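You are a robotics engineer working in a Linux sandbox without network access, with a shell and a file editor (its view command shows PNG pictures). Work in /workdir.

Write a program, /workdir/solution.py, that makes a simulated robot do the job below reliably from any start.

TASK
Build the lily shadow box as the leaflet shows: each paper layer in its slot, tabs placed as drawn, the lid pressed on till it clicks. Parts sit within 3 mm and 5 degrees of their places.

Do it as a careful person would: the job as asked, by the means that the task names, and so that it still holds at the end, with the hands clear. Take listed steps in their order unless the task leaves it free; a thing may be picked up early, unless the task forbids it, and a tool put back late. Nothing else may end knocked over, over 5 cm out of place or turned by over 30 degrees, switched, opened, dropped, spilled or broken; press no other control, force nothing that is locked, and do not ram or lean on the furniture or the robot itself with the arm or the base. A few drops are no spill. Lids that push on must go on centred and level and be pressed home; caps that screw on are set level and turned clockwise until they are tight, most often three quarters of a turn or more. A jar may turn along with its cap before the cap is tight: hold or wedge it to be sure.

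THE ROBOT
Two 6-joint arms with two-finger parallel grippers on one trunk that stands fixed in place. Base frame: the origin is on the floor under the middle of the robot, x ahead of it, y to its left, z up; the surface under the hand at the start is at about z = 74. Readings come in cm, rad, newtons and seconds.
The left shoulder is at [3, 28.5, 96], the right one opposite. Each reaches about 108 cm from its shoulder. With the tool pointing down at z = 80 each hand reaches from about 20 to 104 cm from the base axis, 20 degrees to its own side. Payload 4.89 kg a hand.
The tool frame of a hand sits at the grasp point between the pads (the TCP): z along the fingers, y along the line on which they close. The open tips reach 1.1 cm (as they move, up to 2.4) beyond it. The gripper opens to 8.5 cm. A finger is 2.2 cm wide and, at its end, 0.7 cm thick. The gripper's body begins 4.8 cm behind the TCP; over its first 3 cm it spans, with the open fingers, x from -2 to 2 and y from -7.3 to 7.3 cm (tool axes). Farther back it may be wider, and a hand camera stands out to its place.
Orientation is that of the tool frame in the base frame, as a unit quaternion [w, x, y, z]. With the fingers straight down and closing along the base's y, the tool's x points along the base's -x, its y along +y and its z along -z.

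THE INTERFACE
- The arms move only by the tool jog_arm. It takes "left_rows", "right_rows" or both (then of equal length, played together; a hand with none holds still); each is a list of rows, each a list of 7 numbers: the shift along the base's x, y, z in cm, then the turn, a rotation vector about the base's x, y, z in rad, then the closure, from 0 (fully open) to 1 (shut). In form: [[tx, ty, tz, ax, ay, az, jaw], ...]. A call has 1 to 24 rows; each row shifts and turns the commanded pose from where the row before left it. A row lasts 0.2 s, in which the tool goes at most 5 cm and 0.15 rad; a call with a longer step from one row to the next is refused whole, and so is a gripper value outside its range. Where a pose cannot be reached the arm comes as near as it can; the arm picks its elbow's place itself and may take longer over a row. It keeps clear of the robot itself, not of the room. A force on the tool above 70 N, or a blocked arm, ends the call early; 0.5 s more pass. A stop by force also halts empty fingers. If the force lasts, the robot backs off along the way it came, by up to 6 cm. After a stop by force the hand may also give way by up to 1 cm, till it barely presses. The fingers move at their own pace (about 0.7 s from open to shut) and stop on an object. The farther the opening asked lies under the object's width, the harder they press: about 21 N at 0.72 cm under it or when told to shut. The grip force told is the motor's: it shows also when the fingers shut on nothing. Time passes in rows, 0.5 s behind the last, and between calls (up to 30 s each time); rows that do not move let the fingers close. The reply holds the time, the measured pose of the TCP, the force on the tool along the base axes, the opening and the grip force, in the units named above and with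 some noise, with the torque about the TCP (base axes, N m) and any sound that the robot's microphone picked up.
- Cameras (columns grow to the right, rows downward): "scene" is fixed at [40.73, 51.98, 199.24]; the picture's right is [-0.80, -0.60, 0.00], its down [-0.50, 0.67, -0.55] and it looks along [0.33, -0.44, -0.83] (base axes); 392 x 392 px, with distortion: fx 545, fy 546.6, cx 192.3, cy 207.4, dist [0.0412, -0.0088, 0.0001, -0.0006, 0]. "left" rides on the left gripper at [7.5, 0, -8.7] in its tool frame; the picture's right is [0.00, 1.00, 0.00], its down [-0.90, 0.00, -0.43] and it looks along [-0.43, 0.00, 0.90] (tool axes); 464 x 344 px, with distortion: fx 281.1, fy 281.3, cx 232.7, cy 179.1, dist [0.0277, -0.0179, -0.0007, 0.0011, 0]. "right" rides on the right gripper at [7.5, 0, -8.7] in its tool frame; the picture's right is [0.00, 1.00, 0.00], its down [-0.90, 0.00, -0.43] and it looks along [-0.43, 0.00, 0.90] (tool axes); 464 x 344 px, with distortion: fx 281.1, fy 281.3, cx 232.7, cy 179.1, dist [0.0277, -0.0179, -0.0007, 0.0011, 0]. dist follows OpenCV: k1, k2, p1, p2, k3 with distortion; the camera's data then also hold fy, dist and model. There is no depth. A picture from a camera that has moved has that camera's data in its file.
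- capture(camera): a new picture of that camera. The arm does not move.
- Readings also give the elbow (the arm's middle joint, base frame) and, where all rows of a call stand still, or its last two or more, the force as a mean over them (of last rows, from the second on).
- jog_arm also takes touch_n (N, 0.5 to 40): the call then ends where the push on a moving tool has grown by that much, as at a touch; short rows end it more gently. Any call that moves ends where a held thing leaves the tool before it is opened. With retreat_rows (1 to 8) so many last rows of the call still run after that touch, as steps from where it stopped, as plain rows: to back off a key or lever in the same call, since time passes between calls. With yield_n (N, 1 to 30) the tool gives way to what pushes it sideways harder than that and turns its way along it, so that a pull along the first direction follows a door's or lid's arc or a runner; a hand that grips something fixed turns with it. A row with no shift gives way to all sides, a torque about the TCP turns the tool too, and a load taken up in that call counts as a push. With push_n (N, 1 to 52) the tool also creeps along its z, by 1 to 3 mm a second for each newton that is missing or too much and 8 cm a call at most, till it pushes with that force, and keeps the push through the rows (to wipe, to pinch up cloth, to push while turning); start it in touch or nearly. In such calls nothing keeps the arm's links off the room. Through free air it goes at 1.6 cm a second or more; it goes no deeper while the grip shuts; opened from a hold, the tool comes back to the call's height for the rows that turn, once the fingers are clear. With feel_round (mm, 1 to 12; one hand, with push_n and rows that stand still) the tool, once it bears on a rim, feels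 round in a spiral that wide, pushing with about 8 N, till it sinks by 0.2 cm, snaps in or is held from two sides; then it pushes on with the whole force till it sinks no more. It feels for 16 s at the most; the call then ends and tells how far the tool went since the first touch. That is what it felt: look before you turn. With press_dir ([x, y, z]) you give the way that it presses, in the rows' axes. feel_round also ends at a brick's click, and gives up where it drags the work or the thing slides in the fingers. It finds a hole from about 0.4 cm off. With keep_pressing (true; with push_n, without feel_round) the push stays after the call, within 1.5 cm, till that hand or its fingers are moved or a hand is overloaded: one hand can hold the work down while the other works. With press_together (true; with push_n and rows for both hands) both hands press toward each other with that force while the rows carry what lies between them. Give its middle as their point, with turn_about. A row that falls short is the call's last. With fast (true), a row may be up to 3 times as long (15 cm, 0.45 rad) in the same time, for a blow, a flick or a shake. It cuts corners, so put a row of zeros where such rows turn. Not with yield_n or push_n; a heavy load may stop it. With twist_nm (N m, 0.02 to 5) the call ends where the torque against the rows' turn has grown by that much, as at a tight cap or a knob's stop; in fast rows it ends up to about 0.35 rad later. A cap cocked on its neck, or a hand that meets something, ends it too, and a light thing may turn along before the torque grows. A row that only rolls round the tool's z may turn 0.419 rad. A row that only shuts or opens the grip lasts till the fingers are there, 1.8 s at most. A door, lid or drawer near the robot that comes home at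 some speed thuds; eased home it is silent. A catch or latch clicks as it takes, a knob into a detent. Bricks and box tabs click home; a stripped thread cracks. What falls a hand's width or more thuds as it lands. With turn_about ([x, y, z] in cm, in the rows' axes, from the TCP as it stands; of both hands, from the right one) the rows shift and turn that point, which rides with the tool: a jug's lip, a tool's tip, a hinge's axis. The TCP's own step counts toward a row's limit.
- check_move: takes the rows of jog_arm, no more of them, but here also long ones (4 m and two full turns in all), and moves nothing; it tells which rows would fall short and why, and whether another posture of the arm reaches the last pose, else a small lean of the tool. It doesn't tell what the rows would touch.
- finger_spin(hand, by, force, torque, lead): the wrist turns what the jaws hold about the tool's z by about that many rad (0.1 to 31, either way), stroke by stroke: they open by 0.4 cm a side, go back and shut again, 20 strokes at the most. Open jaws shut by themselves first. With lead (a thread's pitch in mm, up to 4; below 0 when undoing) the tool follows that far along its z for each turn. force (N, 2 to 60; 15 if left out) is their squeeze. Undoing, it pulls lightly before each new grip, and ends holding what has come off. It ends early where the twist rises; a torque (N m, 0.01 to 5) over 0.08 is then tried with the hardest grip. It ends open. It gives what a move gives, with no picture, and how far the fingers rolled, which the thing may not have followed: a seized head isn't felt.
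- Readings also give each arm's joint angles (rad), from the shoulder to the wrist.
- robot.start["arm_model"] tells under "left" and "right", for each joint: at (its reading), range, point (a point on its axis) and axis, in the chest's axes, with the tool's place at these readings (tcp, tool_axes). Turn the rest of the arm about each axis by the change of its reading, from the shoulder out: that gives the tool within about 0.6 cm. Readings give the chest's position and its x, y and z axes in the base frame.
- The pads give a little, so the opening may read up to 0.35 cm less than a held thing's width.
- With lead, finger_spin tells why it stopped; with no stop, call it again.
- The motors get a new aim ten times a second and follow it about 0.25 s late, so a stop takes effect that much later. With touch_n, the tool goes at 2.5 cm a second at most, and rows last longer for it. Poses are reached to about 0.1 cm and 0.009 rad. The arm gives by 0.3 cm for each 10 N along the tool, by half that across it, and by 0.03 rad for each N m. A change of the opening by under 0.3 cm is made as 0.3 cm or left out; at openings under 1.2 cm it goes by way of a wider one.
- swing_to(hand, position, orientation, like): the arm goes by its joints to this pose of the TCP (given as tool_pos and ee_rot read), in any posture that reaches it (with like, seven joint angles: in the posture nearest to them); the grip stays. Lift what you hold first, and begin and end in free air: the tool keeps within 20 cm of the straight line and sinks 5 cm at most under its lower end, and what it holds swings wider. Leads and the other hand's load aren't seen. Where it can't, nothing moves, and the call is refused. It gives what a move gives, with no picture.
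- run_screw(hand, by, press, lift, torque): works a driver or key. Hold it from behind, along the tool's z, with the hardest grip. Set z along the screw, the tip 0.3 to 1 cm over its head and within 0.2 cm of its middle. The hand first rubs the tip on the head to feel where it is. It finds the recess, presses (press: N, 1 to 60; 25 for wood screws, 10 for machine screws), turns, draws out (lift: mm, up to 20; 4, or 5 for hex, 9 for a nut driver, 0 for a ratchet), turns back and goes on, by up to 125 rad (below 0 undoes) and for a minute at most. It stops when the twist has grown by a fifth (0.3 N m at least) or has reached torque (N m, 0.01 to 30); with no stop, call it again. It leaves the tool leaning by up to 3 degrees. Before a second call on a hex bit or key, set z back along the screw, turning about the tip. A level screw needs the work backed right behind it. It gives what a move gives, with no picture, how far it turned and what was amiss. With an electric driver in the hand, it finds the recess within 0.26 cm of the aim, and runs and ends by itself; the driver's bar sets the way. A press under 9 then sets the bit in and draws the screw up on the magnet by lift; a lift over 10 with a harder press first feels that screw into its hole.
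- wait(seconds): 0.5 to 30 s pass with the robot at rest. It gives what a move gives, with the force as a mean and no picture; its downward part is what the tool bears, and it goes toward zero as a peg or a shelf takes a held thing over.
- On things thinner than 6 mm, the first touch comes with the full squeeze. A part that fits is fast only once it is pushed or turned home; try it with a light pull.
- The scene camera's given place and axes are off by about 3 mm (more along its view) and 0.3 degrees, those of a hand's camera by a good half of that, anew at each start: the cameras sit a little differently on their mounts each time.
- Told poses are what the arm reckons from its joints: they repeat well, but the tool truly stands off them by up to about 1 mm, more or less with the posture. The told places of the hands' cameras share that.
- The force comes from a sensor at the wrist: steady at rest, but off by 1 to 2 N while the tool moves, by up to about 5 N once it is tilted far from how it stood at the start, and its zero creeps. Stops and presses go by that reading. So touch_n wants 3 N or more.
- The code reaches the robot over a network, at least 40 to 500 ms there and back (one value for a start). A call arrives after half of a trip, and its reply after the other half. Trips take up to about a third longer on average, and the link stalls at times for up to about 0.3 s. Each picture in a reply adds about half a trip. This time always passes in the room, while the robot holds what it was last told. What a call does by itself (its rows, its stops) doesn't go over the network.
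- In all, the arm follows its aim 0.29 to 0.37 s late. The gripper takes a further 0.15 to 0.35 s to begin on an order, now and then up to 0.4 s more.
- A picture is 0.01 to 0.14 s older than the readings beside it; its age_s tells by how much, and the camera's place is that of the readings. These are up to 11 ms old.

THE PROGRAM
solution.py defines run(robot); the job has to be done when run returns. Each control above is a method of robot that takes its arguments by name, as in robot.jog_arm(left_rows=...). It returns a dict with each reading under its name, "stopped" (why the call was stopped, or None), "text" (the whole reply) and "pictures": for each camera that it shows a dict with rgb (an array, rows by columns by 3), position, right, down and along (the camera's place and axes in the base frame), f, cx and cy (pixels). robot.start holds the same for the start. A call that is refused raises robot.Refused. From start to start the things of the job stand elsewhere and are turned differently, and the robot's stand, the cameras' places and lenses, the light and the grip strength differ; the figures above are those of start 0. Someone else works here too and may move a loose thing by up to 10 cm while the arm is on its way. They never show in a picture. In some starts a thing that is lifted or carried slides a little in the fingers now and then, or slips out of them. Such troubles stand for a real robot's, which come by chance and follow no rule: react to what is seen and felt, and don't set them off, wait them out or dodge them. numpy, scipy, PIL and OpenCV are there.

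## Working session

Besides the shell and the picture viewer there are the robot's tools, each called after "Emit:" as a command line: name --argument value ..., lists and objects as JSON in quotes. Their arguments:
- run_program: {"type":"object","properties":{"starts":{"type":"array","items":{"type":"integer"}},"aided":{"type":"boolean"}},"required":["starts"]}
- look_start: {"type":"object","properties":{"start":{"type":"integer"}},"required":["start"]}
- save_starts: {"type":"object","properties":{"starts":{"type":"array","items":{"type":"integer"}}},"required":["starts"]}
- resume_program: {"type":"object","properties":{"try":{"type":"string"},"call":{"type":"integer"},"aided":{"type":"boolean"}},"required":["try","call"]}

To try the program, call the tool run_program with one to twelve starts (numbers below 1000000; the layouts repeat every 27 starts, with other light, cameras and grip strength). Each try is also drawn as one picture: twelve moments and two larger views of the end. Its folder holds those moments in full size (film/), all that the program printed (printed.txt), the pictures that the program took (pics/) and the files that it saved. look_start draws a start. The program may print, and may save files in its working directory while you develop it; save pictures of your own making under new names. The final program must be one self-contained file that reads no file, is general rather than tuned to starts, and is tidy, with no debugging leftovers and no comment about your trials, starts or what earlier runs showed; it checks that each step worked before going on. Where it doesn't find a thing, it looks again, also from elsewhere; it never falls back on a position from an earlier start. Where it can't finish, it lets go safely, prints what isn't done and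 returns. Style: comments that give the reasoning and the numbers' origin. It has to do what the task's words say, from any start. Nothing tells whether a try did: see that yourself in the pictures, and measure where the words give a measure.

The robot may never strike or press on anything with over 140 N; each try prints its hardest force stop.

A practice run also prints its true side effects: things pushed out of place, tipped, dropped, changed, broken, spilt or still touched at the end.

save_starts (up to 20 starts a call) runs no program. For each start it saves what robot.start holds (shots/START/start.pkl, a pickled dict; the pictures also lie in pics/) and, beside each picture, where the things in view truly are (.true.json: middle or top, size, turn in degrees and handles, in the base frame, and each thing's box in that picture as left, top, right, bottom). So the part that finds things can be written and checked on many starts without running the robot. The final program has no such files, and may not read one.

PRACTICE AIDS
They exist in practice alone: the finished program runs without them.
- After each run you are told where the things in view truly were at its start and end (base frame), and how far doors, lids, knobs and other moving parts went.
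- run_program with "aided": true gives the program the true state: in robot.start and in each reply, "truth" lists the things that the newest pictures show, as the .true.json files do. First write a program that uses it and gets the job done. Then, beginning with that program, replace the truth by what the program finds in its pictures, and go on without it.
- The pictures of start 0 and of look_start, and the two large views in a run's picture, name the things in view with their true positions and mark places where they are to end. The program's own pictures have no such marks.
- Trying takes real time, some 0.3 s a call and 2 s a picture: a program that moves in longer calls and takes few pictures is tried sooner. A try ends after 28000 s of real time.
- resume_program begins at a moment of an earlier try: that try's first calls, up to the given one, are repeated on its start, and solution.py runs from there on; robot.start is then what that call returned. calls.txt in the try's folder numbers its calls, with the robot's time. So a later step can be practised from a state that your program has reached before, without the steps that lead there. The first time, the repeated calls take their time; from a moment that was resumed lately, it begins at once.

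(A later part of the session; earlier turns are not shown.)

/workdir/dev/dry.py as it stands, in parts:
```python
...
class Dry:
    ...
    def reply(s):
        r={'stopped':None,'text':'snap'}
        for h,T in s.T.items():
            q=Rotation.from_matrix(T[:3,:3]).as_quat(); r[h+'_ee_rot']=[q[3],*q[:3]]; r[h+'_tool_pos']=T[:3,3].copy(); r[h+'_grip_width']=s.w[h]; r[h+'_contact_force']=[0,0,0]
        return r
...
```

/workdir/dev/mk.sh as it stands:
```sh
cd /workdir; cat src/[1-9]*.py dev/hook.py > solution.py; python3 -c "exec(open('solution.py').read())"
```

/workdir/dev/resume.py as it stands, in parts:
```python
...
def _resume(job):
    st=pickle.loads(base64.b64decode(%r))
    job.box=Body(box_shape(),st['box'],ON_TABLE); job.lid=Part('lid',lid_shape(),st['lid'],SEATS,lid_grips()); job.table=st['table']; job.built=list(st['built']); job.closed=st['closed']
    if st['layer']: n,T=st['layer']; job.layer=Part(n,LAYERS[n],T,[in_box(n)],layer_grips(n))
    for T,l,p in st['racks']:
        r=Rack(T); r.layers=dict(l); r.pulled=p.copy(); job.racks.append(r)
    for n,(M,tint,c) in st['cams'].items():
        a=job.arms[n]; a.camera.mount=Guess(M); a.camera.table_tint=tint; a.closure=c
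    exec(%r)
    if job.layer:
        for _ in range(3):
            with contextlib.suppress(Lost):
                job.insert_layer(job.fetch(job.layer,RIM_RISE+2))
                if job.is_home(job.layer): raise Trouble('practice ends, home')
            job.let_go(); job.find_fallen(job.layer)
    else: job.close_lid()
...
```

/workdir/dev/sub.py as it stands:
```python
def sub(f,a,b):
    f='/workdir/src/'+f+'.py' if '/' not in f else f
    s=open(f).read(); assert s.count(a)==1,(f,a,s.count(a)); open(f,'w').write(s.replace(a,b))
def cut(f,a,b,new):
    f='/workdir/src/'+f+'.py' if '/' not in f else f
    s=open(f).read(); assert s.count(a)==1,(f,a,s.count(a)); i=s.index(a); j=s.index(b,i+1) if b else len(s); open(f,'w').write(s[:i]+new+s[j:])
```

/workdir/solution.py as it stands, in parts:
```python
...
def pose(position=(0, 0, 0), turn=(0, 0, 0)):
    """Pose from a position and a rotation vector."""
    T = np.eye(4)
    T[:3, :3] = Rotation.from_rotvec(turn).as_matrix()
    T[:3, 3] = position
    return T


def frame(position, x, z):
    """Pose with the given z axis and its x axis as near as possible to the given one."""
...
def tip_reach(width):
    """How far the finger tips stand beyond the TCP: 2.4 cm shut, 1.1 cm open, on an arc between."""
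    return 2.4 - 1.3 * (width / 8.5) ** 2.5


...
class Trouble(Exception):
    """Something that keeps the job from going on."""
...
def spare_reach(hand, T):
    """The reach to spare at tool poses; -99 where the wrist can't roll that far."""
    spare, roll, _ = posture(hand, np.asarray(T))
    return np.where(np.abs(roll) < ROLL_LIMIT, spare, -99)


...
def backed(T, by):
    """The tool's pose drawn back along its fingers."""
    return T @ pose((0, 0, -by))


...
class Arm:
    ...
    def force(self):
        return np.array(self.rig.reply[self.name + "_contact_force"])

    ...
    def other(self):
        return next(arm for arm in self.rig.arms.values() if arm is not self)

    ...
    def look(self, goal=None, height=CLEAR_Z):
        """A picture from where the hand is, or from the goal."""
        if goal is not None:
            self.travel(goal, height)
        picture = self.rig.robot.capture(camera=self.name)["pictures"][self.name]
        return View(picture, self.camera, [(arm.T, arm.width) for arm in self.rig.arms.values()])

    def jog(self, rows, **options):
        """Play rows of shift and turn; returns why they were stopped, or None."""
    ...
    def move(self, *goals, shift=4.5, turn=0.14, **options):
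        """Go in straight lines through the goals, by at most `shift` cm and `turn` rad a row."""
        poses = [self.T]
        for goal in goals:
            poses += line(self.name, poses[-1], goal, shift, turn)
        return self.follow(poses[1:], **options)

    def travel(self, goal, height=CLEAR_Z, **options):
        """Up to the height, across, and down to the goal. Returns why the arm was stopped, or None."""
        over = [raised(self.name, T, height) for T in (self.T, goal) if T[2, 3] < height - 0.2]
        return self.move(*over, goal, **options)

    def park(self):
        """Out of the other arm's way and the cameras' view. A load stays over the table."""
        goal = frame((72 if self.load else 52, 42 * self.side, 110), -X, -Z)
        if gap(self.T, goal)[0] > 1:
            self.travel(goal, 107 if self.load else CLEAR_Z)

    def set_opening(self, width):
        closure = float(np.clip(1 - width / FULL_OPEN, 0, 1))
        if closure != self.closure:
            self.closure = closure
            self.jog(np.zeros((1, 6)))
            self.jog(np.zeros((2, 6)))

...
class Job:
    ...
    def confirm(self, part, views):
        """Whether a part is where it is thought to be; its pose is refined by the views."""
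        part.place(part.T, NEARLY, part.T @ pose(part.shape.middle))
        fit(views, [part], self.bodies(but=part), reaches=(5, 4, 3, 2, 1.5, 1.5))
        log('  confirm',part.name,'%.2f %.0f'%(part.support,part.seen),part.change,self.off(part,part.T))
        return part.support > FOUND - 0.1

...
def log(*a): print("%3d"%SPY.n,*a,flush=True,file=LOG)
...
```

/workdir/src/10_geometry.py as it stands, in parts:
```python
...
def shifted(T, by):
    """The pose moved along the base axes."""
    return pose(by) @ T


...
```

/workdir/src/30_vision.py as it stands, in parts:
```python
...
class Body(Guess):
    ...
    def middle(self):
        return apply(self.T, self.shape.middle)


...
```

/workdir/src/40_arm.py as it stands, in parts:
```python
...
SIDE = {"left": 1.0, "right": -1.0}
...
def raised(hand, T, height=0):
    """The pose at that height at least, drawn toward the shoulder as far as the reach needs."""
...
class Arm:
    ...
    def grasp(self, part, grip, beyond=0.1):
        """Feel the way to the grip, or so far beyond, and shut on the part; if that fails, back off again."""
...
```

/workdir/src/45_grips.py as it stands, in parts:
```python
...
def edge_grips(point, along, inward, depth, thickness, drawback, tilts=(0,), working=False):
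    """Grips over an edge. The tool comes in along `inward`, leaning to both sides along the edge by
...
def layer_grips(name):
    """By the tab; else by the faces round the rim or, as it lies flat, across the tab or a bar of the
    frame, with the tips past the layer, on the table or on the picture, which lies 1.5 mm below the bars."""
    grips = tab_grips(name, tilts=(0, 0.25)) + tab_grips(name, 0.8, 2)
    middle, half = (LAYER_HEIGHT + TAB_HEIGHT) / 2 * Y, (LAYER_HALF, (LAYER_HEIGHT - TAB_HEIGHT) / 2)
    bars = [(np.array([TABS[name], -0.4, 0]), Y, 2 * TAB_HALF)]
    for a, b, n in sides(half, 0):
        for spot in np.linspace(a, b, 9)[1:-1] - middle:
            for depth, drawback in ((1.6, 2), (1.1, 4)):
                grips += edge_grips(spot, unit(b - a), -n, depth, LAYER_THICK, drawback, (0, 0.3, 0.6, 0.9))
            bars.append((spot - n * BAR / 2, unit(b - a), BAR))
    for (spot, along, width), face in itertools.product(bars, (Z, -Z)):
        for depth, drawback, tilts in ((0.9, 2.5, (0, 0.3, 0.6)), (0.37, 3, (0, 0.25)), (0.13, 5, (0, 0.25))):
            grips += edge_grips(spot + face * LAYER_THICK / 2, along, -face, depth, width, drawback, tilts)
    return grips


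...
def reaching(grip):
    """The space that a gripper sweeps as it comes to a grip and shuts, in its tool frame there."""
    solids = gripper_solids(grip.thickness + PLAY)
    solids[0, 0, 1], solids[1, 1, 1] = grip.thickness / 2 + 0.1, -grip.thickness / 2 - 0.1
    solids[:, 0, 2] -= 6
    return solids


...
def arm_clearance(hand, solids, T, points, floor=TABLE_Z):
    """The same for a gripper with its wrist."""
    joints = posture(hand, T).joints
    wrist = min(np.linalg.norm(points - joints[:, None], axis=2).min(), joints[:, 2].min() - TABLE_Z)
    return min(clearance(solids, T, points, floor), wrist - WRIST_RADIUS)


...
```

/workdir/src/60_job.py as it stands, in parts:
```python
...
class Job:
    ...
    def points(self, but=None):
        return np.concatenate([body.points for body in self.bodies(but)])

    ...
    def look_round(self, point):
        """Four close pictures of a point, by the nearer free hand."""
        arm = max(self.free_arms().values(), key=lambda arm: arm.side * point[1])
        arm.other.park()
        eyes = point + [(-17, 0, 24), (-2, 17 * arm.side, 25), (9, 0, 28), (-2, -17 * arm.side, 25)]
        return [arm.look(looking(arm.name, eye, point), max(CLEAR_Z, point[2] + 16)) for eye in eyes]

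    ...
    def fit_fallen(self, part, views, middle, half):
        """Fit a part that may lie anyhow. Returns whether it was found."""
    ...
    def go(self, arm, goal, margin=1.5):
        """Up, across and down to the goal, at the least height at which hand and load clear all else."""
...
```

```bash
cd /workdir; cat runs/023_start6/log.txt | cut -c1-200; tail -8 runs/023_start6/calls.txt | cut -c1-300
```

```text
  0   pick cream left thick 0.9 drawback 5.0 cost 8.2 [ -3.3  -13.15  -2.47] lean 0.01
  5   confirm cream 0.98 424 [ 0.06  0.03 -0.01  0.    0.    0.  ] ERR [ 0.08 -0.07  0.17] tilt 90/90
 11   PICK FAILED 2.67
 25   find shadow box [79.86  0.01  1.57] moved 0.03 sup 0.99 seen 2271 err [-0.04  0.01 -0.  ]
 25   find rack right [ 73.73 -38.27  -1.76] moved 0.18 sup 0.91 seen 1531 err [-0.07  0.03  0.24]
 25   find rack left [82.05 18.75 -1.9 ] moved 0.06 sup 0.89 seen 1717 err [-0.05 -0.05  0.05]
 25   in slot? cream 15 0.04 sup 0.57 ERR [16.88 -1.92  7.64] tilt 0/90
 25      cand 1.03 sup 0.98 seen 1255 overlap 0.0 True ERR [-0.07 -0.    0.21] tilt 91/90
 25      cand 0.92 sup 0.88 seen 1096 overlap 0.0 True ERR [-0.52  1.74  0.22] tilt 90/90
 25      cand 0.92 sup 0.87 seen 1096 overlap 0.0 True ERR [-0.52  1.74  0.23] tilt 90/90
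 25      cand 0.82 sup 0.98 seen 1256 overlap 0.0 True ERR [-0.08 -0.01  0.23] tilt 91/90
 25      cand 0.82 sup 0.98 seen 1253 overlap 0.0 True ERR [-0.08 -0.    0.22] tilt 91/90
 25      cand 0.80 sup 0.88 seen 1100 overlap 0.0 True ERR [-0.52  1.73  0.23] tilt 90/90
 25      cand 0.80 sup 0.87 seen 1099 overlap 0.0 True ERR [-0.52  1.73  0.23] tilt 90/90
 25      cand 0.78 sup 0.85 seen 1108 overlap 0.0 True ERR [-0.07 -0.01  0.22] tilt 91/90
 25      cand 0.81 sup 0.98 seen 1253 overlap 0.0 True ERR [-0.07 -0.    0.21] tilt 91/90
 25      cand -0.00 sup 0.15 seen 134 overlap 0.0 True ERR [ 6.35 -0.89  5.94] tilt 36/90
 25   fallen cream 2.01 sup 0.98 [66.13  1.9  74.41] ERR [-0.07 -0.    0.21] tilt 91/90
 33   in slot? cream 15 0.04 sup 0.44 ERR [16.75 -1.89  7.51] tilt 0/90
 33      cand 1.19 sup 0.93 seen 2981 overlap 0.0 True ERR [-0.01 -0.02  0.17] tilt 90/90
 33      cand 1.03 sup 0.85 seen 2723 overlap 0.0 True ERR [-0.46  1.72  0.18] tilt 90/90
 33      cand 1.02 sup 0.85 seen 2699 overlap 0.0 True ERR [-0.46  1.72  0.18] tilt 90/90
 33      cand 0.92 sup 0.84 seen 2728 overlap 0.0 True ERR [-0.   -0.05  0.17] tilt 90/90
 33      cand 0.85 sup 0.30 seen 982 overlap 0.0 False ERR [-1.11  0.67  0.16] tilt 98/90
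 33      cand 0.84 sup 0.93 seen 2982 overlap 0.0 True ERR [-0.01 -0.02  0.18] tilt 90/90
 33      cand 0.81 sup 0.44 seen 1443 overlap 0.0 True ERR [0.09 0.13 0.86] tilt 83/90
 33      cand 0.80 sup 0.93 seen 2981 overlap 0.0 True ERR [-0.01 -0.02  0.18] tilt 90/90
 33      cand 1.17 sup 0.93 seen 2981 overlap 0.0 True ERR [-0.01 -0.02  0.17] tilt 90/90
 33      cand 0.00 sup 0.10 seen 229 overlap 0.0 True ERR [ 6.21 -1.39  5.34] tilt 37/90
 33   fallen cream 2.12 sup 0.93 [66.19  1.88 74.37] ERR [-0.01 -0.02  0.17] tilt 90/90
 33   pick cream left thick 0.9 drawback 5.0 cost 8.1 [ -3.3  -13.15  -2.47] lean 0.01
 37   confirm cream 0.99 463 [-0.02  0.01  0.01 -0.01  0.01 -0.  ] ERR [-0.02 -0.04  0.16] tilt 90/90
 43   PICK FAILED 2.67
 56   find shadow box [79.87  0.01  1.57] moved 0.01 sup 0.99 seen 2241 err [-0.03  0.01 -0.07]
 56   find rack right [ 73.77 -38.09  -1.76] moved 0.18 sup 0.80 seen 1362 err [-0.03  0.21  0.27]
 56   find rack left [82.05 18.75 -1.9 ] moved 0.06 sup 0.88 seen 1678 err [-0.05 -0.05  0.03]
 56   in slot? cream 15 0.07 sup 0.67 ERR [16.8  -1.81  7.77] tilt 0/90
 56      cand 1.06 sup 0.98 seen 1252 overlap 0.0 True ERR [-0.07  0.05  0.19] tilt 91/90
 56      cand 0.91 sup 0.87 seen 1098 overlap 0.0 True ERR [-0.53  1.79  0.22] tilt 90/90
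 56      cand 0.89 sup 0.87 seen 1095 overlap 0.0 True ERR [-0.53  1.79  0.22] tilt 90/90
 56      cand 0.83 sup 0.98 seen 1252 overlap 0.0 True ERR [-0.08  0.05  0.2 ] tilt 91/90
 56      cand 0.83 sup 0.98 seen 1255 overlap 0.0 True ERR [-0.08  0.05  0.22] tilt 91/90
 56      cand 0.78 sup 0.85 seen 1108 overlap 0.0 True ERR [-0.08  0.04  0.21] tilt 91/90
 56      cand 0.74 sup 0.32 seen 427 overlap 0.0 True ERR [-1.42 -0.16  1.95] tilt 99/90
 56      cand 0.73 sup 0.87 seen 1092 overlap 0.0 True ERR [-0.53  1.79  0.23] tilt 90/90
 56      cand 0.86 sup 0.98 seen 1252 overlap 0.0 True ERR [-0.08  0.05  0.2 ] tilt 91/90
 56      cand -0.00 sup 0.24 seen 226 overlap 0.0 True ERR [ 6.47 -1.04  6.17] tilt 30/90
 56   fallen cream 2.04 sup 0.98 [66.23  1.85 74.39] ERR [-0.07  0.05  0.19] tilt 91/90
 64   in slot? cream 15 0.07 sup 0.45 ERR [16.61 -1.76  7.43] tilt 0/90
 64      cand 1.19 sup 0.94 seen 3004 overlap 0.0 True ERR [-0.01  0.03  0.17] tilt 90/90
 64      cand 1.04 sup 0.85 seen 2728 overlap 0.0 True ERR [-0.46  1.78  0.17] tilt 90/90
 64      cand 1.04 sup 0.85 seen 2737 overlap 0.0 True ERR [-0.45  1.78  0.17] tilt 90/90
 64      cand 0.88 sup 0.84 seen 2727 overlap 0.0 True ERR [ 0.01 -0.    0.16] tilt 90/90
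 64      cand 0.83 sup 0.94 seen 3000 overlap 0.0 True ERR [-0.01  0.03  0.18] tilt 90/90
 64      cand 0.83 sup 0.85 seen 2725 overlap 0.0 True ERR [-0.46  1.77  0.18] tilt 90/90
 64      cand 0.82 sup 0.32 seen 1053 overlap 0.0 False ERR [-1.15  0.69  0.25] tilt 99/90
 64      cand 0.80 sup 0.94 seen 3000 overlap 0.0 True ERR [-0.01  0.03  0.18] tilt 90/90
 64      cand 1.16 sup 0.94 seen 3004 overlap 0.0 True ERR [-0.01  0.03  0.17] tilt 90/90
 64      cand -0.00 sup 0.14 seen 281 overlap 0.0 False ERR [ 6.29 -1.53  6.23] tilt 35/90
 64   fallen cream 2.12 sup 0.94 [66.29  1.83 74.37] ERR [-0.01  0.03  0.17] tilt 90/90
 64   pick cream left thick 0.9 drawback 5.0 cost 8.1 [ -6.15 -10.65  -2.47] lean 0.01
 69   confirm cream 0.92 505 [-0.02  0.07  0.04 -0.01  0.01  0.  ] ERR [-0.01 -0.04  0.13] tilt 90/90
 75   PICK FAILED 2.67
 89   find shadow box [79.87  0.    1.57] moved 0.00 sup 0.98 seen 2224 err [-0.03  0.   -0.08]
 89   find rack right [ 73.8  -38.09  -1.76] moved 0.04 sup 0.80 seen 1363 err [0.   0.21 0.24]
 89   find rack left [82.05 18.74 -1.9 ] moved 0.05 sup 0.87 seen 1670 err [-0.05 -0.06  0.04]
 89   in slot? cream 15 0.04 sup 0.60 ERR [17.   -1.72  7.71] tilt 0/90
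 89      cand 1.05 sup 0.97 seen 1225 overlap 0.0 True ERR [-0.03  0.04  0.21] tilt 90/90
 89      cand 0.91 sup 0.86 seen 1061 overlap 0.0 True ERR [-0.48  1.78  0.23] tilt 90/90
 89      cand 0.90 sup 0.98 seen 1227 overlap 0.0 True ERR [-0.03  0.04  0.22] tilt 90/90
 89      cand 0.89 sup 0.87 seen 1060 overlap 0.0 True ERR [-0.48  1.78  0.22] tilt 90/90
 89      cand 0.84 sup 0.98 seen 1227 overlap 0.0 True ERR [-0.04  0.04  0.22] tilt 90/90
 89      cand 0.81 sup 0.84 seen 1074 overlap 0.0 True ERR [-0.03  0.04  0.22] tilt 90/90
 89      cand 0.80 sup 0.97 seen 1224 overlap 0.0 True ERR [-0.04  0.04  0.22] tilt 90/90
 89      cand 0.77 sup 0.86 seen 1058 overlap 0.0 True ERR [-0.48  1.78  0.24] tilt 90/90
 89      cand 0.82 sup 0.98 seen 1227 overlap 0.0 True ERR [-0.03  0.04  0.21] tilt 90/90
 89      cand 0.00 sup 0.37 seen 423 overlap 0.0 True ERR [ 7.54 -0.79  7.44] tilt 36/90
 89   fallen cream 2.02 sup 0.97 [66.07  1.74 74.41] ERR [-0.03  0.04  0.21] tilt 90/90
 97   in slot? cream 14 0.04 sup 0.48 ERR [17.04 -1.62  7.39] tilt 0/90
 97      cand 1.19 sup 0.93 seen 2972 overlap 0.0 True ERR [0.03 0.03 0.17] tilt 90/90
 97      cand 1.04 sup 0.84 seen 2656 overlap 0.0 True ERR [-0.41  1.77  0.18] tilt 90/90
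 97      cand 1.04 sup 0.84 seen 2657 overlap 0.0 True ERR [-0.41  1.77  0.17] tilt 90/90
 97      cand 0.91 sup 0.84 seen 2703 overlap 0.0 True ERR [0.04 0.   0.16] tilt 90/90
 97      cand 0.84 sup 0.84 seen 2654 overlap 0.0 True ERR [-0.41  1.77  0.18] tilt 90/90
 97      cand 0.84 sup 0.93 seen 2971 overlap 0.0 True ERR [0.03 0.03 0.18] tilt 90/90
 97      cand 0.83 sup 0.55 seen 1750 overlap 0.0 True ERR [-1.54 -0.25  0.57] tilt 91/90
 97      cand 0.82 sup 0.44 seen 1459 overlap 0.0 True ERR [0.13 0.2  0.87] tilt 83/90
 97      cand 1.17 sup 0.93 seen 2969 overlap 0.0 True ERR [0.03 0.03 0.17] tilt 90/90
 97      cand -0.00 sup 0.13 seen 261 overlap 0.0 True ERR [ 7.22 -1.03  7.01] tilt 36/90
 97   fallen cream 2.12 sup 0.93 [66.13  1.73 74.37] ERR [0.03 0.03 0.17] tilt 90/90
 97   pick cream left thick 0.9 drawback 5.0 cost 8.2 [ -6.15 -10.65  -2.47] lean 0.01
102   confirm cream 1.00 443 [ 0.02  0.04  0.03 -0.    0.01 -0.  ] ERR [ 0.06 -0.    0.14] tilt 90/90
108   PICK FAILED 2.67
121   find shadow box [79.87  0.01  1.57] moved 0.01 sup 0.98 seen 2235 err [-0.03  0.01 -0.04]
121   find rack right [ 73.79 -38.1   -1.76] moved 0.02 sup 0.79 seen 1354 err [-0.01  0.2   0.25]
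121   find rack left [82.06 18.75 -1.9 ] moved 0.05 sup 0.87 seen 1685 err [-0.04 -0.05  0.09]
121   in slot? cream 15 0.14 sup 0.46 ERR [17.18 -1.72  7.54] tilt 0/90
121      cand 1.05 sup 0.96 seen 1220 overlap 0.0 True ERR [-0.04 -0.03  0.19] tilt 90/90
121      cand 0.93 sup 0.85 seen 1065 overlap 0.0 True ERR [-0.49  1.71  0.2 ] tilt 90/90
121      cand 0.91 sup 0.86 seen 1056 overlap 0.0 True ERR [-0.49  1.71  0.2 ] tilt 90/90
121      cand 0.80 sup 0.85 seen 1062 overlap 0.0 True ERR [-0.49  1.71  0.2 ] tilt 90/90
121      cand 0.80 sup 0.96 seen 1221 overlap 0.0 True ERR [-0.04 -0.03  0.2 ] tilt 90/90
121      cand 0.79 sup 0.96 seen 1218 overlap 0.0 True ERR [-0.04 -0.03  0.2 ] tilt 90/90
121      cand 0.77 sup 0.33 seen 440 overlap 0.0 True ERR [-1.28 -0.17  1.72] tilt 99/90
121      cand 0.75 sup 0.82 seen 1073 overlap 0.0 True ERR [-0.02 -0.08  0.16] tilt 90/90
121      cand 0.80 sup 0.96 seen 1221 overlap 0.0 True ERR [-0.04 -0.03  0.19] tilt 90/90
121      cand 0.00 sup 0.25 seen 232 overlap 0.0 True ERR [ 8.07 -1.77  6.8 ] tilt 31/90
121   fallen cream 2.01 sup 0.96 [65.86  1.67 74.39] ERR [-0.04 -0.03  0.19] tilt 90/90
129   in slot? cream 15 0.16 sup 0.50 ERR [17.06 -1.66  7.51] tilt 0/90
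129      cand 1.17 sup 0.92 seen 2945 overlap 0.0 True ERR [ 0.02 -0.04  0.16] tilt 90/90
129      cand 1.03 sup 0.84 seen 2670 overlap 0.0 True ERR [-0.43  1.7   0.16] tilt 90/90
129      cand 1.02 sup 0.84 seen 2671 overlap 0.0 True ERR [-0.43  1.7   0.16] tilt 90/90
129      cand 0.92 sup 0.92 seen 2949 overlap 0.0 True ERR [ 0.02 -0.04  0.16] tilt 90/90
129      cand 0.87 sup 0.84 seen 2712 overlap 0.0 True ERR [ 0.03 -0.07  0.15] tilt 90/90
129      cand 0.86 sup 0.92 seen 2942 overlap 0.0 True ERR [ 0.02 -0.04  0.16] tilt 90/90
129      cand 0.85 sup 0.84 seen 2665 overlap 0.0 True ERR [-0.43  1.7   0.16] tilt 90/90
129      cand 0.83 sup 0.26 seen 844 overlap 0.0 True ERR [-0.91  0.53  0.05] tilt 91/90
129      cand 1.15 sup 0.92 seen 2945 overlap 0.0 True ERR [ 0.02 -0.04  0.16] tilt 90/90
129      cand 0.00 sup 0.20 seen 426 overlap 0.0 False ERR [ 8.46 -2.48  5.82] tilt 36/90
129   fallen cream 2.10 sup 0.92 [65.92  1.66 74.36] ERR [ 0.02 -0.04  0.16] tilt 90/90
129   pick cream left thick 0.9 drawback 5.0 cost 8.3 [  0.   -13.15  -2.47] lean 0.01
133   confirm cream 0.97 562 [-0.03  0.   -0.03  0.    0.01 -0.  ] ERR [-0.01 -0.05  0.19] tilt 90/90
139   PICK FAILED 2.67
152   find shadow box [79.89 -0.    1.57] moved 0.02 sup 0.98 seen 2221 err [-0.01 -0.   -0.08]
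152   find rack right [ 73.81 -38.06  -1.76] moved 0.05 sup 0.80 seen 1384 err [0.01 0.24 0.27]
152   find rack left [82.05 18.74 -1.9 ] moved 0.06 sup 0.89 seen 1719 err [-0.05 -0.06  0.07]
152   in slot? cream 15 0.11 sup 0.58 ERR [17.07 -1.71  7.74] tilt 0/90
152      cand 1.03 sup 0.95 seen 1216 overlap 0.0 True ERR [-0.07  0.01  0.19] tilt 90/90
152      cand 0.90 sup 0.87 seen 1077 overlap 0.0 True ERR [-0.51  1.72  0.18] tilt 90/90
152      cand 0.88 sup 0.85 seen 1080 overlap 0.0 True ERR [-0.51  1.72  0.19] tilt 90/90
152      cand 0.85 sup 0.95 seen 1216 overlap 0.0 True ERR [-0.07  0.01  0.2 ] tilt 90/90
152      cand 0.80 sup 0.95 seen 1217 overlap 0.0 True ERR [-0.07  0.01  0.21] tilt 90/90
152      cand 0.78 sup 0.82 seen 1076 overlap 0.0 True ERR [-0.05 -0.05  0.17] tilt 90/90
152      cand 0.76 sup 0.31 seen 426 overlap 0.0 True ERR [-1.24 -0.16  1.77] tilt 99/90
152      cand 0.76 sup 0.33 seen 448 overlap 0.0 False ERR [-1.29 -0.04  1.55] tilt 99/90
152      cand 0.85 sup 0.95 seen 1216 overlap 0.0 True ERR [-0.07  0.01  0.2 ] tilt 90/90
152      cand -0.00 sup 0.18 seen 148 overlap 0.0 False ERR [ 8.21 -1.79  4.87] tilt 34/90
152   fallen cream 1.99 sup 0.95 [65.93  1.61 74.39] ERR [-0.07  0.01  0.19] tilt 90/90
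160   in slot? cream 15 0.10 sup 0.55 ERR [17.1  -1.64  7.68] tilt 0/90
160      cand 1.18 sup 0.93 seen 2970 overlap 0.0 True ERR [-0.   -0.01  0.16] tilt 90/90
160      cand 1.03 sup 0.83 seen 2667 overlap 0.0 True ERR [-0.45  1.72  0.15] tilt 90/90
160      cand 1.02 sup 0.84 seen 2669 overlap 0.0 True ERR [-0.45  1.72  0.15] tilt 90/90
160      cand 0.88 sup 0.93 seen 2966 overlap 0.0 True ERR [-0.   -0.01  0.16] tilt 90/90
160      cand 0.87 sup 0.93 seen 2966 overlap 0.0 True ERR [-0.   -0.01  0.16] tilt 90/90
160      cand 0.86 sup 0.84 seen 2733 overlap 0.0 True ERR [ 0.01 -0.03  0.16] tilt 90/90
160      cand 0.83 sup 0.32 seen 1058 overlap 0.0 False ERR [-1.16  0.65  0.31] tilt 99/90
160      cand 0.79 sup 0.45 seen 1470 overlap 0.0 True ERR [0.09 0.15 0.85] tilt 83/90
160      cand 1.17 sup 0.93 seen 2970 overlap 0.0 True ERR [-0.   -0.01  0.16] tilt 90/90
160      cand -0.00 sup 0.28 seen 598 overlap 0.0 True ERR [ 7.41 -1.6   8.25] tilt 32/90
160   fallen cream 2.11 sup 0.93 [66.    1.59 74.36] ERR [-0.   -0.01  0.16] tilt 90/90
160   pick cream left thick 0.9 drawback 5.0 cost 8.3 [-6.15 -7.7  -2.47] lean 0.01
165   confirm cream 0.92 519 [-0.02  0.04  0.05 -0.01  0.02  0.  ] ERR [-0.01 -0.05  0.11] tilt 90/90
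167    [stopped: stopped in row 1 (left hand): the held thing left the tool; the commanded pose is now the measured one]
171   PICK FAILED 2.67
185   find shadow box [79.88  0.01  1.57] moved 0.02 sup 0.98 seen 2216 err [-0.02  0.01 -0.08]
185   find rack right [ 73.8  -38.09  -1.76] moved 0.04 sup 0.79 seen 1348 err [-0.    0.21  0.23]
185   find rack left [82.07 18.75 -1.9 ] moved 0.06 sup 0.89 seen 1703 err [-0.03 -0.05  0.06]
185   in slot? cream 14 0.04 sup 0.52 ERR [17.18 -1.53  7.58] tilt 0/90
185      cand 1.03 sup 0.95 seen 1207 overlap 0.0 True ERR [-0.04  0.04  0.17] tilt 90/90
185      cand 0.88 sup 0.81 seen 1004 overlap 0.0 True ERR [-0.48  1.78  0.15] tilt 91/90
185      cand 0.86 sup 0.79 seen 1006 overlap 0.0 True ERR [-0.48  1.76  0.15] tilt 90/90
185      cand 0.79 sup 0.96 seen 1217 overlap 0.0 True ERR [-0.04  0.04  0.2 ] tilt 91/90
185      cand 0.77 sup 0.84 seen 1104 overlap 0.0 True ERR [-0.02 -0.03  0.15] tilt 91/90
185      cand 0.76 sup 0.81 seen 1036 overlap 0.0 True ERR [-0.48  1.75  0.16] tilt 90/90
185      cand 0.75 sup 0.96 seen 1217 overlap 0.0 True ERR [-0.04  0.05  0.18] tilt 91/90
185      cand 0.75 sup 0.82 seen 1016 overlap 0.0 True ERR [-0.48  1.78  0.16] tilt 91/90
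185      cand 0.82 sup 0.95 seen 1209 overlap 0.0 True ERR [-0.04  0.04  0.17] tilt 91/90
185      cand -0.00 sup 0.38 seen 432 overlap 0.0 True ERR [ 7.87 -1.06  7.48] tilt 32/90
185   fallen cream 1.98 sup 0.95 [65.86  1.54 74.37] ERR [-0.04  0.04  0.17] tilt 90/90
193   in slot? cream 14 0.04 sup 0.42 ERR [17.21 -1.36  7.51] tilt 0/90
193      cand 1.18 sup 0.92 seen 2957 overlap 0.0 True ERR [0.02 0.03 0.15] tilt 90/90
193      cand 1.02 sup 0.83 seen 2650 overlap 0.0 True ERR [-0.43  1.75  0.15] tilt 90/90
193      cand 1.02 sup 0.82 seen 2628 overlap 0.0 True ERR [-0.43  1.75  0.14] tilt 90/90
193      cand 0.93 sup 0.92 seen 2953 overlap 0.0 True ERR [0.02 0.03 0.16] tilt 90/90
193      cand 0.90 sup 0.83 seen 2656 overlap 0.0 True ERR [-0.43  1.75  0.15] tilt 90/90
193      cand 0.89 sup 0.83 seen 2700 overlap 0.0 True ERR [ 0.03 -0.    0.15] tilt 90/90
193      cand 0.86 sup 0.92 seen 2957 overlap 0.0 True ERR [0.02 0.03 0.16] tilt 90/90
193      cand 0.84 sup 0.33 seen 1078 overlap 0.0 True ERR [-1.21 -0.12  0.95] tilt 98/90
193      cand 1.16 sup 0.92 seen 2957 overlap 0.0 True ERR [0.02 0.03 0.15] tilt 90/90
193      cand -0.00 sup 0.21 seen 440 overlap 0.0 True ERR [ 7.65 -1.26  7.38] tilt 35/90
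193   fallen cream 2.10 sup 0.92 [65.92  1.53 74.35] ERR [0.02 0.03 0.15] tilt 90/90
193   pick cream left thick 0.9 drawback 5.0 cost 8.4 [-6.15 -7.7  -2.47] lean 0.01
198   confirm cream 0.96 523 [ 0.02  0.   -0.   -0.    0.01 -0.  ] ERR [0.03 0.03 0.15] tilt 90/90
204   PICK FAILED 2.67
217   find shadow box [79.89  0.01  1.57] moved 0.02 sup 0.99 seen 2245 err [-0.01  0.01 -0.08]
217   find rack right [ 73.81 -38.07  -1.76] moved 0.02 sup 0.81 seen 1371 err [0.01 0.23 0.22]
217   find rack left [82.06 18.74 -1.9 ] moved 0.06 sup 0.87 seen 1676 err [-0.04 -0.06  0.04]
217   in slot? cream 14 0.04 sup 0.54 ERR [17.31 -1.45  7.63] tilt 0/90
217      cand 0.85 sup 0.96 seen 1228 overlap 0.0 True ERR [-0.04  0.06  0.2 ] tilt 91/90
217      cand 0.74 sup 0.84 seen 1063 overlap 0.0 True ERR [-0.48  1.82  0.16] tilt 91/90
217      cand 0.74 sup 0.82 seen 1041 overlap 0.0 True ERR [-0.48  1.82  0.17] tilt 91/90
217      cand 0.72 sup 0.96 seen 1231 overlap 0.0 True ERR [-0.04  0.06  0.2 ] tilt 91/90
217      cand 0.71 sup 0.96 seen 1228 overlap 0.0 True ERR [-0.04  0.06  0.21] tilt 91/90
217      cand 0.69 sup 0.82 seen 1041 overlap 0.0 True ERR [-0.48  1.81  0.18] tilt 91/90
217      cand 0.68 sup 0.45 seen 617 overlap 0.0 True ERR [-0.68  0.16  1.61] tilt 93/90
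217      cand 0.64 sup 0.35 seen 472 overlap 0.0 True ERR [-1.17  0.51  2.84] tilt 97/90
217      cand 0.66 sup 0.96 seen 1230 overlap 0.0 True ERR [-0.04  0.06  0.2 ] tilt 91/90
217      cand 0.00 sup 0.19 seen 160 overlap 0.0 True ERR [ 7.05 -0.41  6.  ] tilt 32/90
217   fallen cream 1.81 sup 0.96 [65.76  1.46 74.4 ] ERR [-0.04  0.06  0.2 ] tilt 91/90
225   in slot? cream 14 0.04 sup 0.49 ERR [17.14 -1.39  7.5 ] tilt 0/90
225      cand 1.07 sup 0.92 seen 2951 overlap 0.0 True ERR [0.02 0.04 0.17] tilt 90/90
225      cand 0.95 sup 0.83 seen 2642 overlap 0.0 True ERR [-0.43  1.79  0.16] tilt 90/90
225      cand 0.88 sup 0.83 seen 2663 overlap 0.0 True ERR [-0.43  1.79  0.17] tilt 90/90
225      cand 0.81 sup 0.83 seen 2667 overlap 0.0 True ERR [-0.43  1.78  0.17] tilt 90/90
225      cand 0.81 sup 0.82 seen 2661 overlap 0.0 True ERR [0.03 0.01 0.16] tilt 90/90
225      cand 0.80 sup 0.30 seen 1008 overlap 0.0 True ERR [-1.16 -0.09  0.75] tilt 97/90
225      cand 0.79 sup 0.92 seen 2949 overlap 0.0 True ERR [0.02 0.04 0.17] tilt 90/90
225      cand 0.75 sup 0.38 seen 1252 overlap 0.0 True ERR [-0.79  0.27  1.69] tilt 90/90
225      cand 1.03 sup 0.92 seen 2951 overlap 0.0 True ERR [0.02 0.04 0.17] tilt 90/90
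225      cand -0.00 sup 0.13 seen 253 overlap 0.0 True ERR [ 6.77 -1.18  6.86] tilt 38/90
225   fallen cream 1.99 sup 0.92 [65.82  1.44 74.37] ERR [0.02 0.04 0.17] tilt 90/90
225   pick cream left thick 0.9 drawback 5.0 cost 8.4 [  3.3  -13.15  -2.47] lean 0.01
229   confirm cream 0.97 454 [-0.04  0.03 -0.01  0.    0.01 -0.  ] ERR [-0.02  0.    0.17] tilt 91/90
235   PICK FAILED 2.67
248   find shadow box [79.87  0.01  1.57] moved 0.02 sup 0.98 seen 2250 err [-0.03  0.01 -0.04]
248   find rack right [ 73.8  -38.1   -1.76] moved 0.04 sup 0.79 seen 1354 err [-0.    0.2   0.25]
248   find rack left [82.05 18.75 -1.9 ] moved 0.05 sup 0.90 seen 1721 err [-0.05 -0.05  0.03]
248   in slot? cream 15 0.04 sup 0.54 ERR [17.2  -1.74  7.51] tilt 0/90
248      cand 1.04 sup 0.97 seen 1217 overlap 0.0 True ERR [-0.07  0.04  0.18] tilt 91/90
248      cand 0.87 sup 0.87 seen 1053 overlap 0.0 True ERR [-0.55  1.77  0.2 ] tilt 90/90
248      cand 0.85 sup 0.85 seen 1053 overlap 0.0 True ERR [-0.54  1.77  0.2 ] tilt 90/90
248      cand 0.85 sup 0.97 seen 1218 overlap 0.0 True ERR [-0.08  0.04  0.19] tilt 91/90
248      cand 0.81 sup 0.97 seen 1220 overlap 0.0 True ERR [-0.08  0.04  0.2 ] tilt 91/90
248      cand 0.79 sup 0.33 seen 443 overlap 0.0 False ERR [-1.21  0.45  2.56] tilt 96/90
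248      cand 0.77 sup 0.83 seen 1077 overlap 0.0 True ERR [-0.05 -0.02  0.15] tilt 90/90
248      cand 0.76 sup 0.97 seen 1220 overlap 0.0 True ERR [-0.07  0.04  0.19] tilt 91/90
248      cand 0.83 sup 0.96 seen 1217 overlap 0.0 True ERR [-0.07  0.04  0.18] tilt 91/90
248      cand 0.00 sup 0.17 seen 136 overlap 0.0 False ERR [ 8.37 -1.25  5.32] tilt 26/90
248   fallen cream 2.01 sup 0.97 [65.83  1.74 74.38] ERR [-0.07  0.04  0.18] tilt 91/90
256   in slot? cream 15 0.04 sup 0.54 ERR [17.06 -1.65  7.49] tilt 0/90
256      cand 1.16 sup 0.92 seen 2942 overlap 0.0 True ERR [-0.01  0.02  0.16] tilt 90/90
256      cand 1.02 sup 0.85 seen 2691 overlap 0.0 True ERR [-0.49  1.75  0.16] tilt 90/90
256      cand 1.01 sup 0.84 seen 2681 overlap 0.0 True ERR [-0.48  1.75  0.16] tilt 90/90
256      cand 0.93 sup 0.92 seen 2940 overlap 0.0 True ERR [-0.01  0.02  0.16] tilt 90/90
256      cand 0.88 sup 0.85 seen 2742 overlap 0.0 True ERR [-0.   -0.01  0.15] tilt 90/90
256      cand 0.83 sup 0.30 seen 995 overlap 0.0 True ERR [-1.02 -0.14  0.64] tilt 99/90
256      cand 0.81 sup 0.92 seen 2939 overlap 0.0 True ERR [-0.01  0.02  0.17] tilt 90/90
256      cand 0.80 sup 0.92 seen 2943 overlap 0.0 True ERR [-0.02  0.02  0.16] tilt 90/90
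256      cand 1.16 sup 0.92 seen 2942 overlap 0.0 True ERR [-0.01  0.02  0.16] tilt 90/90
256      cand -0.00 sup 0.17 seen 306 overlap 0.0 False ERR [ 7.86 -1.22  5.42] tilt 25/90
256   fallen cream 2.09 sup 0.92 [65.89  1.72 74.36] ERR [-0.01  0.02  0.16] tilt 90/90
256   pick cream right thick 0.9 drawback 5.0 cost 8.4 [-6.15 -4.75 -2.47] lean 0.01
262   confirm cream 0.91 448 [-0.08 -0.14  0.1  -0.    0.03  0.  ] ERR [-0.13  0.13  0.07] tilt 90/90
268   PICK FAILED 2.67
282   find shadow box [79.86  0.    1.57] moved 0.02 sup 0.98 seen 2220 err [-0.04  0.   -0.07]
282   find rack right [ 73.78 -38.09  -1.76] moved 0.02 sup 0.79 seen 1352 err [-0.02  0.21  0.25]
282   find rack left [82.05 18.73 -1.9 ] moved 0.06 sup 0.87 seen 1683 err [-0.05 -0.07  0.06]
282   in slot? cream 15 0.04 sup 0.54 ERR [17.08 -1.85  7.55] tilt 0/90
282      cand 1.05 sup 0.98 seen 1220 overlap 0.0 True ERR [-0.1 -0.   0.2] tilt 90/90
282      cand 0.90 sup 0.89 seen 1064 overlap 0.0 True ERR [-0.57  1.73  0.21] tilt 90/90
282      cand 0.87 sup 0.98 seen 1220 overlap 0.0 True ERR [-0.1  -0.    0.21] tilt 90/90
282      cand 0.84 sup 0.87 seen 1067 overlap 0.0 True ERR [-0.57  1.73  0.22] tilt 90/90
282      cand 0.77 sup 0.33 seen 425 overlap 0.0 True ERR [-1.24 -0.15  1.9 ] tilt 95/90
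282      cand 0.76 sup 0.47 seen 578 overlap 0.0 True ERR [-1.61 -0.14  1.5 ] tilt 90/90
282      cand 0.75 sup 0.84 seen 1069 overlap 0.0 True ERR [-0.1  -0.01  0.22] tilt 90/90
282      cand 0.75 sup 0.47 seen 567 overlap 0.0 True ERR [-0.05  0.93  3.11] tilt 91/90
282      cand 0.87 sup 0.98 seen 1220 overlap 0.0 True ERR [-0.1  -0.    0.21] tilt 90/90
282      cand -0.00 sup 0.18 seen 147 overlap 0.0 True ERR [ 6.9  -0.94  6.12] tilt 29/90
282   fallen cream 2.03 sup 0.98 [65.9  1.8 74.4] ERR [-0.1 -0.   0.2] tilt 90/90
290   in slot? cream 15 0.03 sup 0.52 ERR [16.87 -1.83  7.47] tilt 0/90
290      cand 1.20 sup 0.94 seen 2974 overlap 0.0 True ERR [-0.04 -0.01  0.18] tilt 90/90
290      cand 1.04 sup 0.85 seen 2684 overlap 0.0 True ERR [-0.51  1.72  0.18] tilt 90/90
290      cand 1.02 sup 0.86 seen 2699 overlap 0.0 True ERR [-0.51  1.72  0.18] tilt 90/90
290      cand 0.98 sup 0.94 seen 2972 overlap 0.0 True ERR [-0.04 -0.01  0.18] tilt 90/90
290      cand 0.89 sup 0.94 seen 2975 overlap 0.0 True ERR [-0.04 -0.01  0.18] tilt 90/90
290      cand 0.88 sup 0.84 seen 2703 overlap 0.0 True ERR [-0.04 -0.02  0.18] tilt 90/90
290      cand 0.85 sup 0.25 seen 808 overlap 0.0 True ERR [-1.05  0.62  0.1 ] tilt 92/90
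290      cand 0.83 sup 0.93 seen 2972 overlap 0.0 True ERR [-0.04 -0.01  0.19] tilt 90/90
290      cand 1.18 sup 0.94 seen 2975 overlap 0.0 True ERR [-0.04 -0.01  0.18] tilt 90/90
290      cand -0.00 sup 0.12 seen 237 overlap 0.0 True ERR [ 6.77 -1.57  8.03] tilt 41/90
290   fallen cream 2.13 sup 0.94 [65.96  1.79 74.38] ERR [-0.04 -0.01  0.18] tilt 90/90
575 1273.5 s jog_arm
576 1273.5 s capture
577 1277.6 s jog_arm
578 1277.7 s capture
579 1284.2 s wait
580 1286.0 s jog_arm
581 1290.9 s jog_arm
582 1292.0 s jog_arm
```

```bash
cd /workdir; cat > /tmp/x1.py <<'E'
part=job.layer; arm=job.arms['left']; arm.other.park()
def touch(p,w,n=3):
    T=part.T@frame(np.array(p)+(0,0,-0.2-tip_reach(w)),X,Z)
    if spare_reach('left',T)<0: T=T@pose(turn=np.pi*Z)
    arm.set_opening(w); arm.travel(backed(T,1.5),80)
    arm.move(backed(T,-0.8),shift=0.1,touch_n=n); arm.jog(np.zeros((3,6)))
    log('touch',p,w,'z %.3f'%arm.T[2,3],arm.force,'z0 %.3f'%(arm.T[2,3]+0.03*arm.force[2])); return T
arm.set_opening(0); arm.travel(frame((66,2,96),-X,-Z))
for p in ((0,-16,0),(0,-10,0),(0,-13.15,0)):
    touch(p,0); arm.move(backed(arm.T,2))
for n in (3,10,20):
    touch((0,-13.15,0),2.0,n)
    arm.set_opening(0); log('shut',arm.width,job.rig.reply['left_grasp_force'],'z %.3f'%arm.T[2,3],arm.force,job.rig.reply['stopped'])
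    if arm.width>0.5:
        arm.move(backed(arm.T,3),shift=0.5); log('lifted',arm.width,arm.force); arm.look(); arm.move(backed(arm.T,-3),shift=0.5,touch_n=4)
    arm.set_opening(2.0); arm.move(backed(arm.T,5)); job.confirm(part,[arm.look()])
raise Trouble('end')
E
python dev/resume.py 022_start6 288 "$(cat /tmp/x1.py)"; sed -i "s/^    exec(\('.*'\|\".*\"\))$/    exec(\1,dict(globals(),job=job))/" solution.py; grep -c "dict(globals(),job=job)" solution.py; sed -i "s/    exec(%r)/    exec(%r,dict(globals(),job=job))/" dev/resume.py
```

```text
1
```

Emit:
resume_program --try "022_start6" --call 288 --aided true

```text
start 6: the program ran to its end; ended at 724 s after 53 calls; force stops 0; side effects: none; picture: runs/024_start6/film.png
truly, at the start (base frame, cm): shadow box middle [77.3, -3.2, 80.4], turned 84.0 degrees; black paper layer middle [71.1, -37.8, 81.6], turned -101.0 degrees; green paper layer middle [84.7, 17.9, 81.6], turned -109.0 degrees; yellow paper layer middle [82.8, -40.0, 81.6], turned -101.0 degrees; red paper layer middle [73.8, 21.6, 81.6], turned -109.0 degrees; pink paper layer middle [76.9, -38.9, 81.6], turned -101.0 degrees; teal paper layer middle [90.4, 15.9, 81.6], turned -109.0 degrees; blue paper layer middle [79.5, 19.7, 81.6], turned -109.0 degrees; cream paper layer middle [65.2, -36.6, 81.6], turned -101.0 degrees; shadow box lid middle [69.6, -18.9, 76.9], turned -6.0 degrees; slotted rack middle [82.1, 18.8, 75.1], turned -109.0 degrees
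truly, at the end (base frame, cm): shadow box middle [79.9, 0.0, 80.4], turned 90.0 degrees; black paper layer middle [71.1, -37.8, 81.6], turned -101.0 degrees; green paper layer middle [84.7, 17.9, 81.6], turned -109.0 degrees; yellow paper layer middle [82.9, -40.0, 81.6], turned -101.0 degrees; red paper layer middle [73.8, 21.6, 81.6], turned -109.0 degrees; pink paper layer middle [77.0, -38.9, 81.6], turned -101.0 degrees; teal paper layer middle [90.4, 15.9, 81.6], turned -109.0 degrees; blue paper layer middle [79.5, 19.7, 81.6], turned -109.0 degrees; cream paper layer middle [66.6, 1.4, 74.2], turned 15.0 degrees; shadow box lid middle [69.6, -18.9, 76.9], turned -6.0 degrees; slotted rack middle [73.8, -38.3, 75.1], turned -101.0 degrees
Not done: end. Not in place: cream layer, blue layer, teal layer, pink layer, red layer, yellow layer, green layer, black layer, lid.
```

```bash
cd /workdir; cat runs/024_start6/log.txt | cut -c1-200 | head -40
```

```text
  8 touch (0, -16, 0) 0 z 76.390 [-1.   1.   3.1] z0 76.483
 12 touch (0, -10, 0) 0 z 76.620 [0.3 0.  0.6] z0 76.638
 16 touch (0, -13.15, 0) 0 z 76.780 [-0.6  0.2  0.9] z0 76.807
 22 touch (0, -13.15, 0) 2.0 z 76.660 [-0.1  0.9  1. ] z0 76.690
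 24 shut 0.0 17.1 z 76.750 [-1.1  0.6  4.1] None
 28   confirm cream 0.94 475 [ 0.09  0.13  0.   -0.    0.01  0.  ] ERR [ 0.03 -0.05  0.16] tilt 90/90
 32 touch (0, -13.15, 0) 2.0 z 76.580 [-2.6 -0.6  9.6] z0 76.868
 34 shut 0.0 10.8 z 76.760 [-1.3  4.3 13.7] None
 38   confirm cream 0.94 476 [ 0.09  0.14  0.02 -0.   -0.   -0.  ] ERR [0.06 0.04 0.14] tilt 90/90
 42 touch (0, -13.15, 0) 2.0 z 76.550 [-2.7 -1.1 11.1] z0 76.883
 44 shut 0.0 11.3 z 76.760 [-1.8  2.4 15.8] None
 48   confirm cream 0.95 470 [ 0.11  0.23 -0.01  0.   -0.    0.  ] ERR [ 0.02 -0.05  0.16] tilt 90/90
```

```bash
cd /workdir; python - <<'E'
exec(open('dev/sub.py').read())
sub('45_grips',""", (0.13, 5, (0, 0.25))):""","""):""")
sub('45_grips',"""with the tips past the layer, on the table or on the picture, which lies 1.5 mm below the bars.""","with the tips past the layer or on the table.")
E
cat > /tmp/x1.py <<'E'
part=job.layer; arm=job.arms['left']; arm.other.park()
def see():
    old=part.middle; job.fit_fallen(part,job.look_round(part.middle),part.middle[:2],(12,12)); log('MOVED',part.middle-old)
def drag(start,way,n,turn=0):
    p=part.middle+start; p[2]=74.3
    T=frame(p+tip_reach(0)*Z,-X,-Z)@pose(turn=turn*Z)
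    arm.set_opening(0); arm.travel(backed(T,3)); arm.move(backed(T,-0.3),shift=0.5,touch_n=4)
    arm.jog(np.outer([0]*6+[1/18]*18,[*way,0,0,0]),push_n=n,press_dir=[0,0,-1]); log('DRAG',start,way,n,turn,arm.T[:3,3],arm.force)
    arm.move(backed(arm.T,18)); see()
drag((-1,2,0),(-3,0,0),8)
drag((0,2,0),(0,8,0),3)
drag((0,-2,0),(0,-8,0),8)
drag((0,-3,0),(0,6,0),8)
drag((0,3,0),(0,-6,0),15)
face=Z*np.sign(part.T[2,2])
for y,t in ((-0.4,0.25),(-0.4,0.5),(-0.5,0.75)):
    gs=[g for g in edge_grips(np.array([4.2,y,0])+face*0.2,Y,-face,0.37,2.4,0,(t,)) if g.T[1,2]>0]
    opts=[(arm_clearance(h,reaching(g)-[[0,0,0],[0,0,.7]],part.T@g.T,job.points(but=part)),h,g) for g in gs for h in SIDE if spare_reach(h,part.T@g.T)>0]
    c,h,g=max(opts,key=lambda o:o[0]); log('GRIP',y,t,c,h)
    if c<0: continue
    a=job.arms[h]; a.other.park(); a.set_opening(4.2); job.go(a,backed(part.T@g.T,6)); job.confirm(part,[a.look()])
    ok=a.grasp(part,g,0.35); log('shut',ok,a.width,a.force)
    if ok:
        T=a.T; a.move(shifted(T,5*Z),shift=1); a.move(shifted(T,5*Z-3*X)); a.move(shifted(T,5*Z)); log('lifted',a.width,a.force); a.look(); a.move(shifted(T,0.1*Z),shift=0.5,touch_n=4)
        a.set_opening(4.2); a.move(backed(a.T,6))
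    a.move(raised(h,a.T,100)); see()
raise Trouble('end')
E
python dev/resume.py 022_start6 288 "$(cat /tmp/x1.py)"
```

```text
(no output)
```

Emit:
resume_program --try "022_start6" --call 288 --aided true

```text
start 6: the program ran to its end; ended at 789 s after 66 calls; force stops 0; side effects: none; picture: runs/025_start6/film.png
truly, at the start (base frame, cm): shadow box middle [77.3, -3.2, 80.4], turned 84.0 degrees; black paper layer middle [71.1, -37.8, 81.6], turned -101.0 degrees; green paper layer middle [84.7, 17.9, 81.6], turned -109.0 degrees; yellow paper layer middle [82.8, -40.0, 81.6], turned -101.0 degrees; red paper layer middle [73.8, 21.6, 81.6], turned -109.0 degrees; pink paper layer middle [76.9, -38.9, 81.6], turned -101.0 degrees; teal paper layer middle [90.4, 15.9, 81.6], turned -109.0 degrees; blue paper layer middle [79.5, 19.7, 81.6], turned -109.0 degrees; cream paper layer middle [65.2, -36.6, 81.6], turned -101.0 degrees; shadow box lid middle [69.6, -18.9, 76.9], turned -6.0 degrees; slotted rack middle [82.1, 18.8, 75.1], turned -109.0 degrees
truly, at the end (base frame, cm): shadow box middle [79.9, 0.0, 80.4], turned 90.0 degrees; black paper layer middle [71.1, -37.8, 81.6], turned -101.0 degrees; green paper layer middle [84.7, 17.9, 81.6], turned -109.0 degrees; yellow paper layer middle [82.9, -40.0, 81.6], turned -101.0 degrees; red paper layer middle [73.8, 21.6, 81.6], turned -109.0 degrees; pink paper layer middle [77.0, -38.9, 81.6], turned -101.0 degrees; teal paper layer middle [90.4, 15.9, 81.6], turned -109.0 degrees; blue paper layer middle [79.5, 19.7, 81.6], turned -109.0 degrees; cream paper layer middle [64.8, 0.7, 74.2], turned 15.0 degrees; shadow box lid middle [69.6, -18.9, 76.9], turned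 -6.0 degrees; slotted rack middle [73.8, -38.3, 75.1], turned -101.0 degrees
Not done: end. Not in place: cream layer, blue layer, teal layer, pink layer, red layer, yellow layer, green layer, black layer, lid.
```

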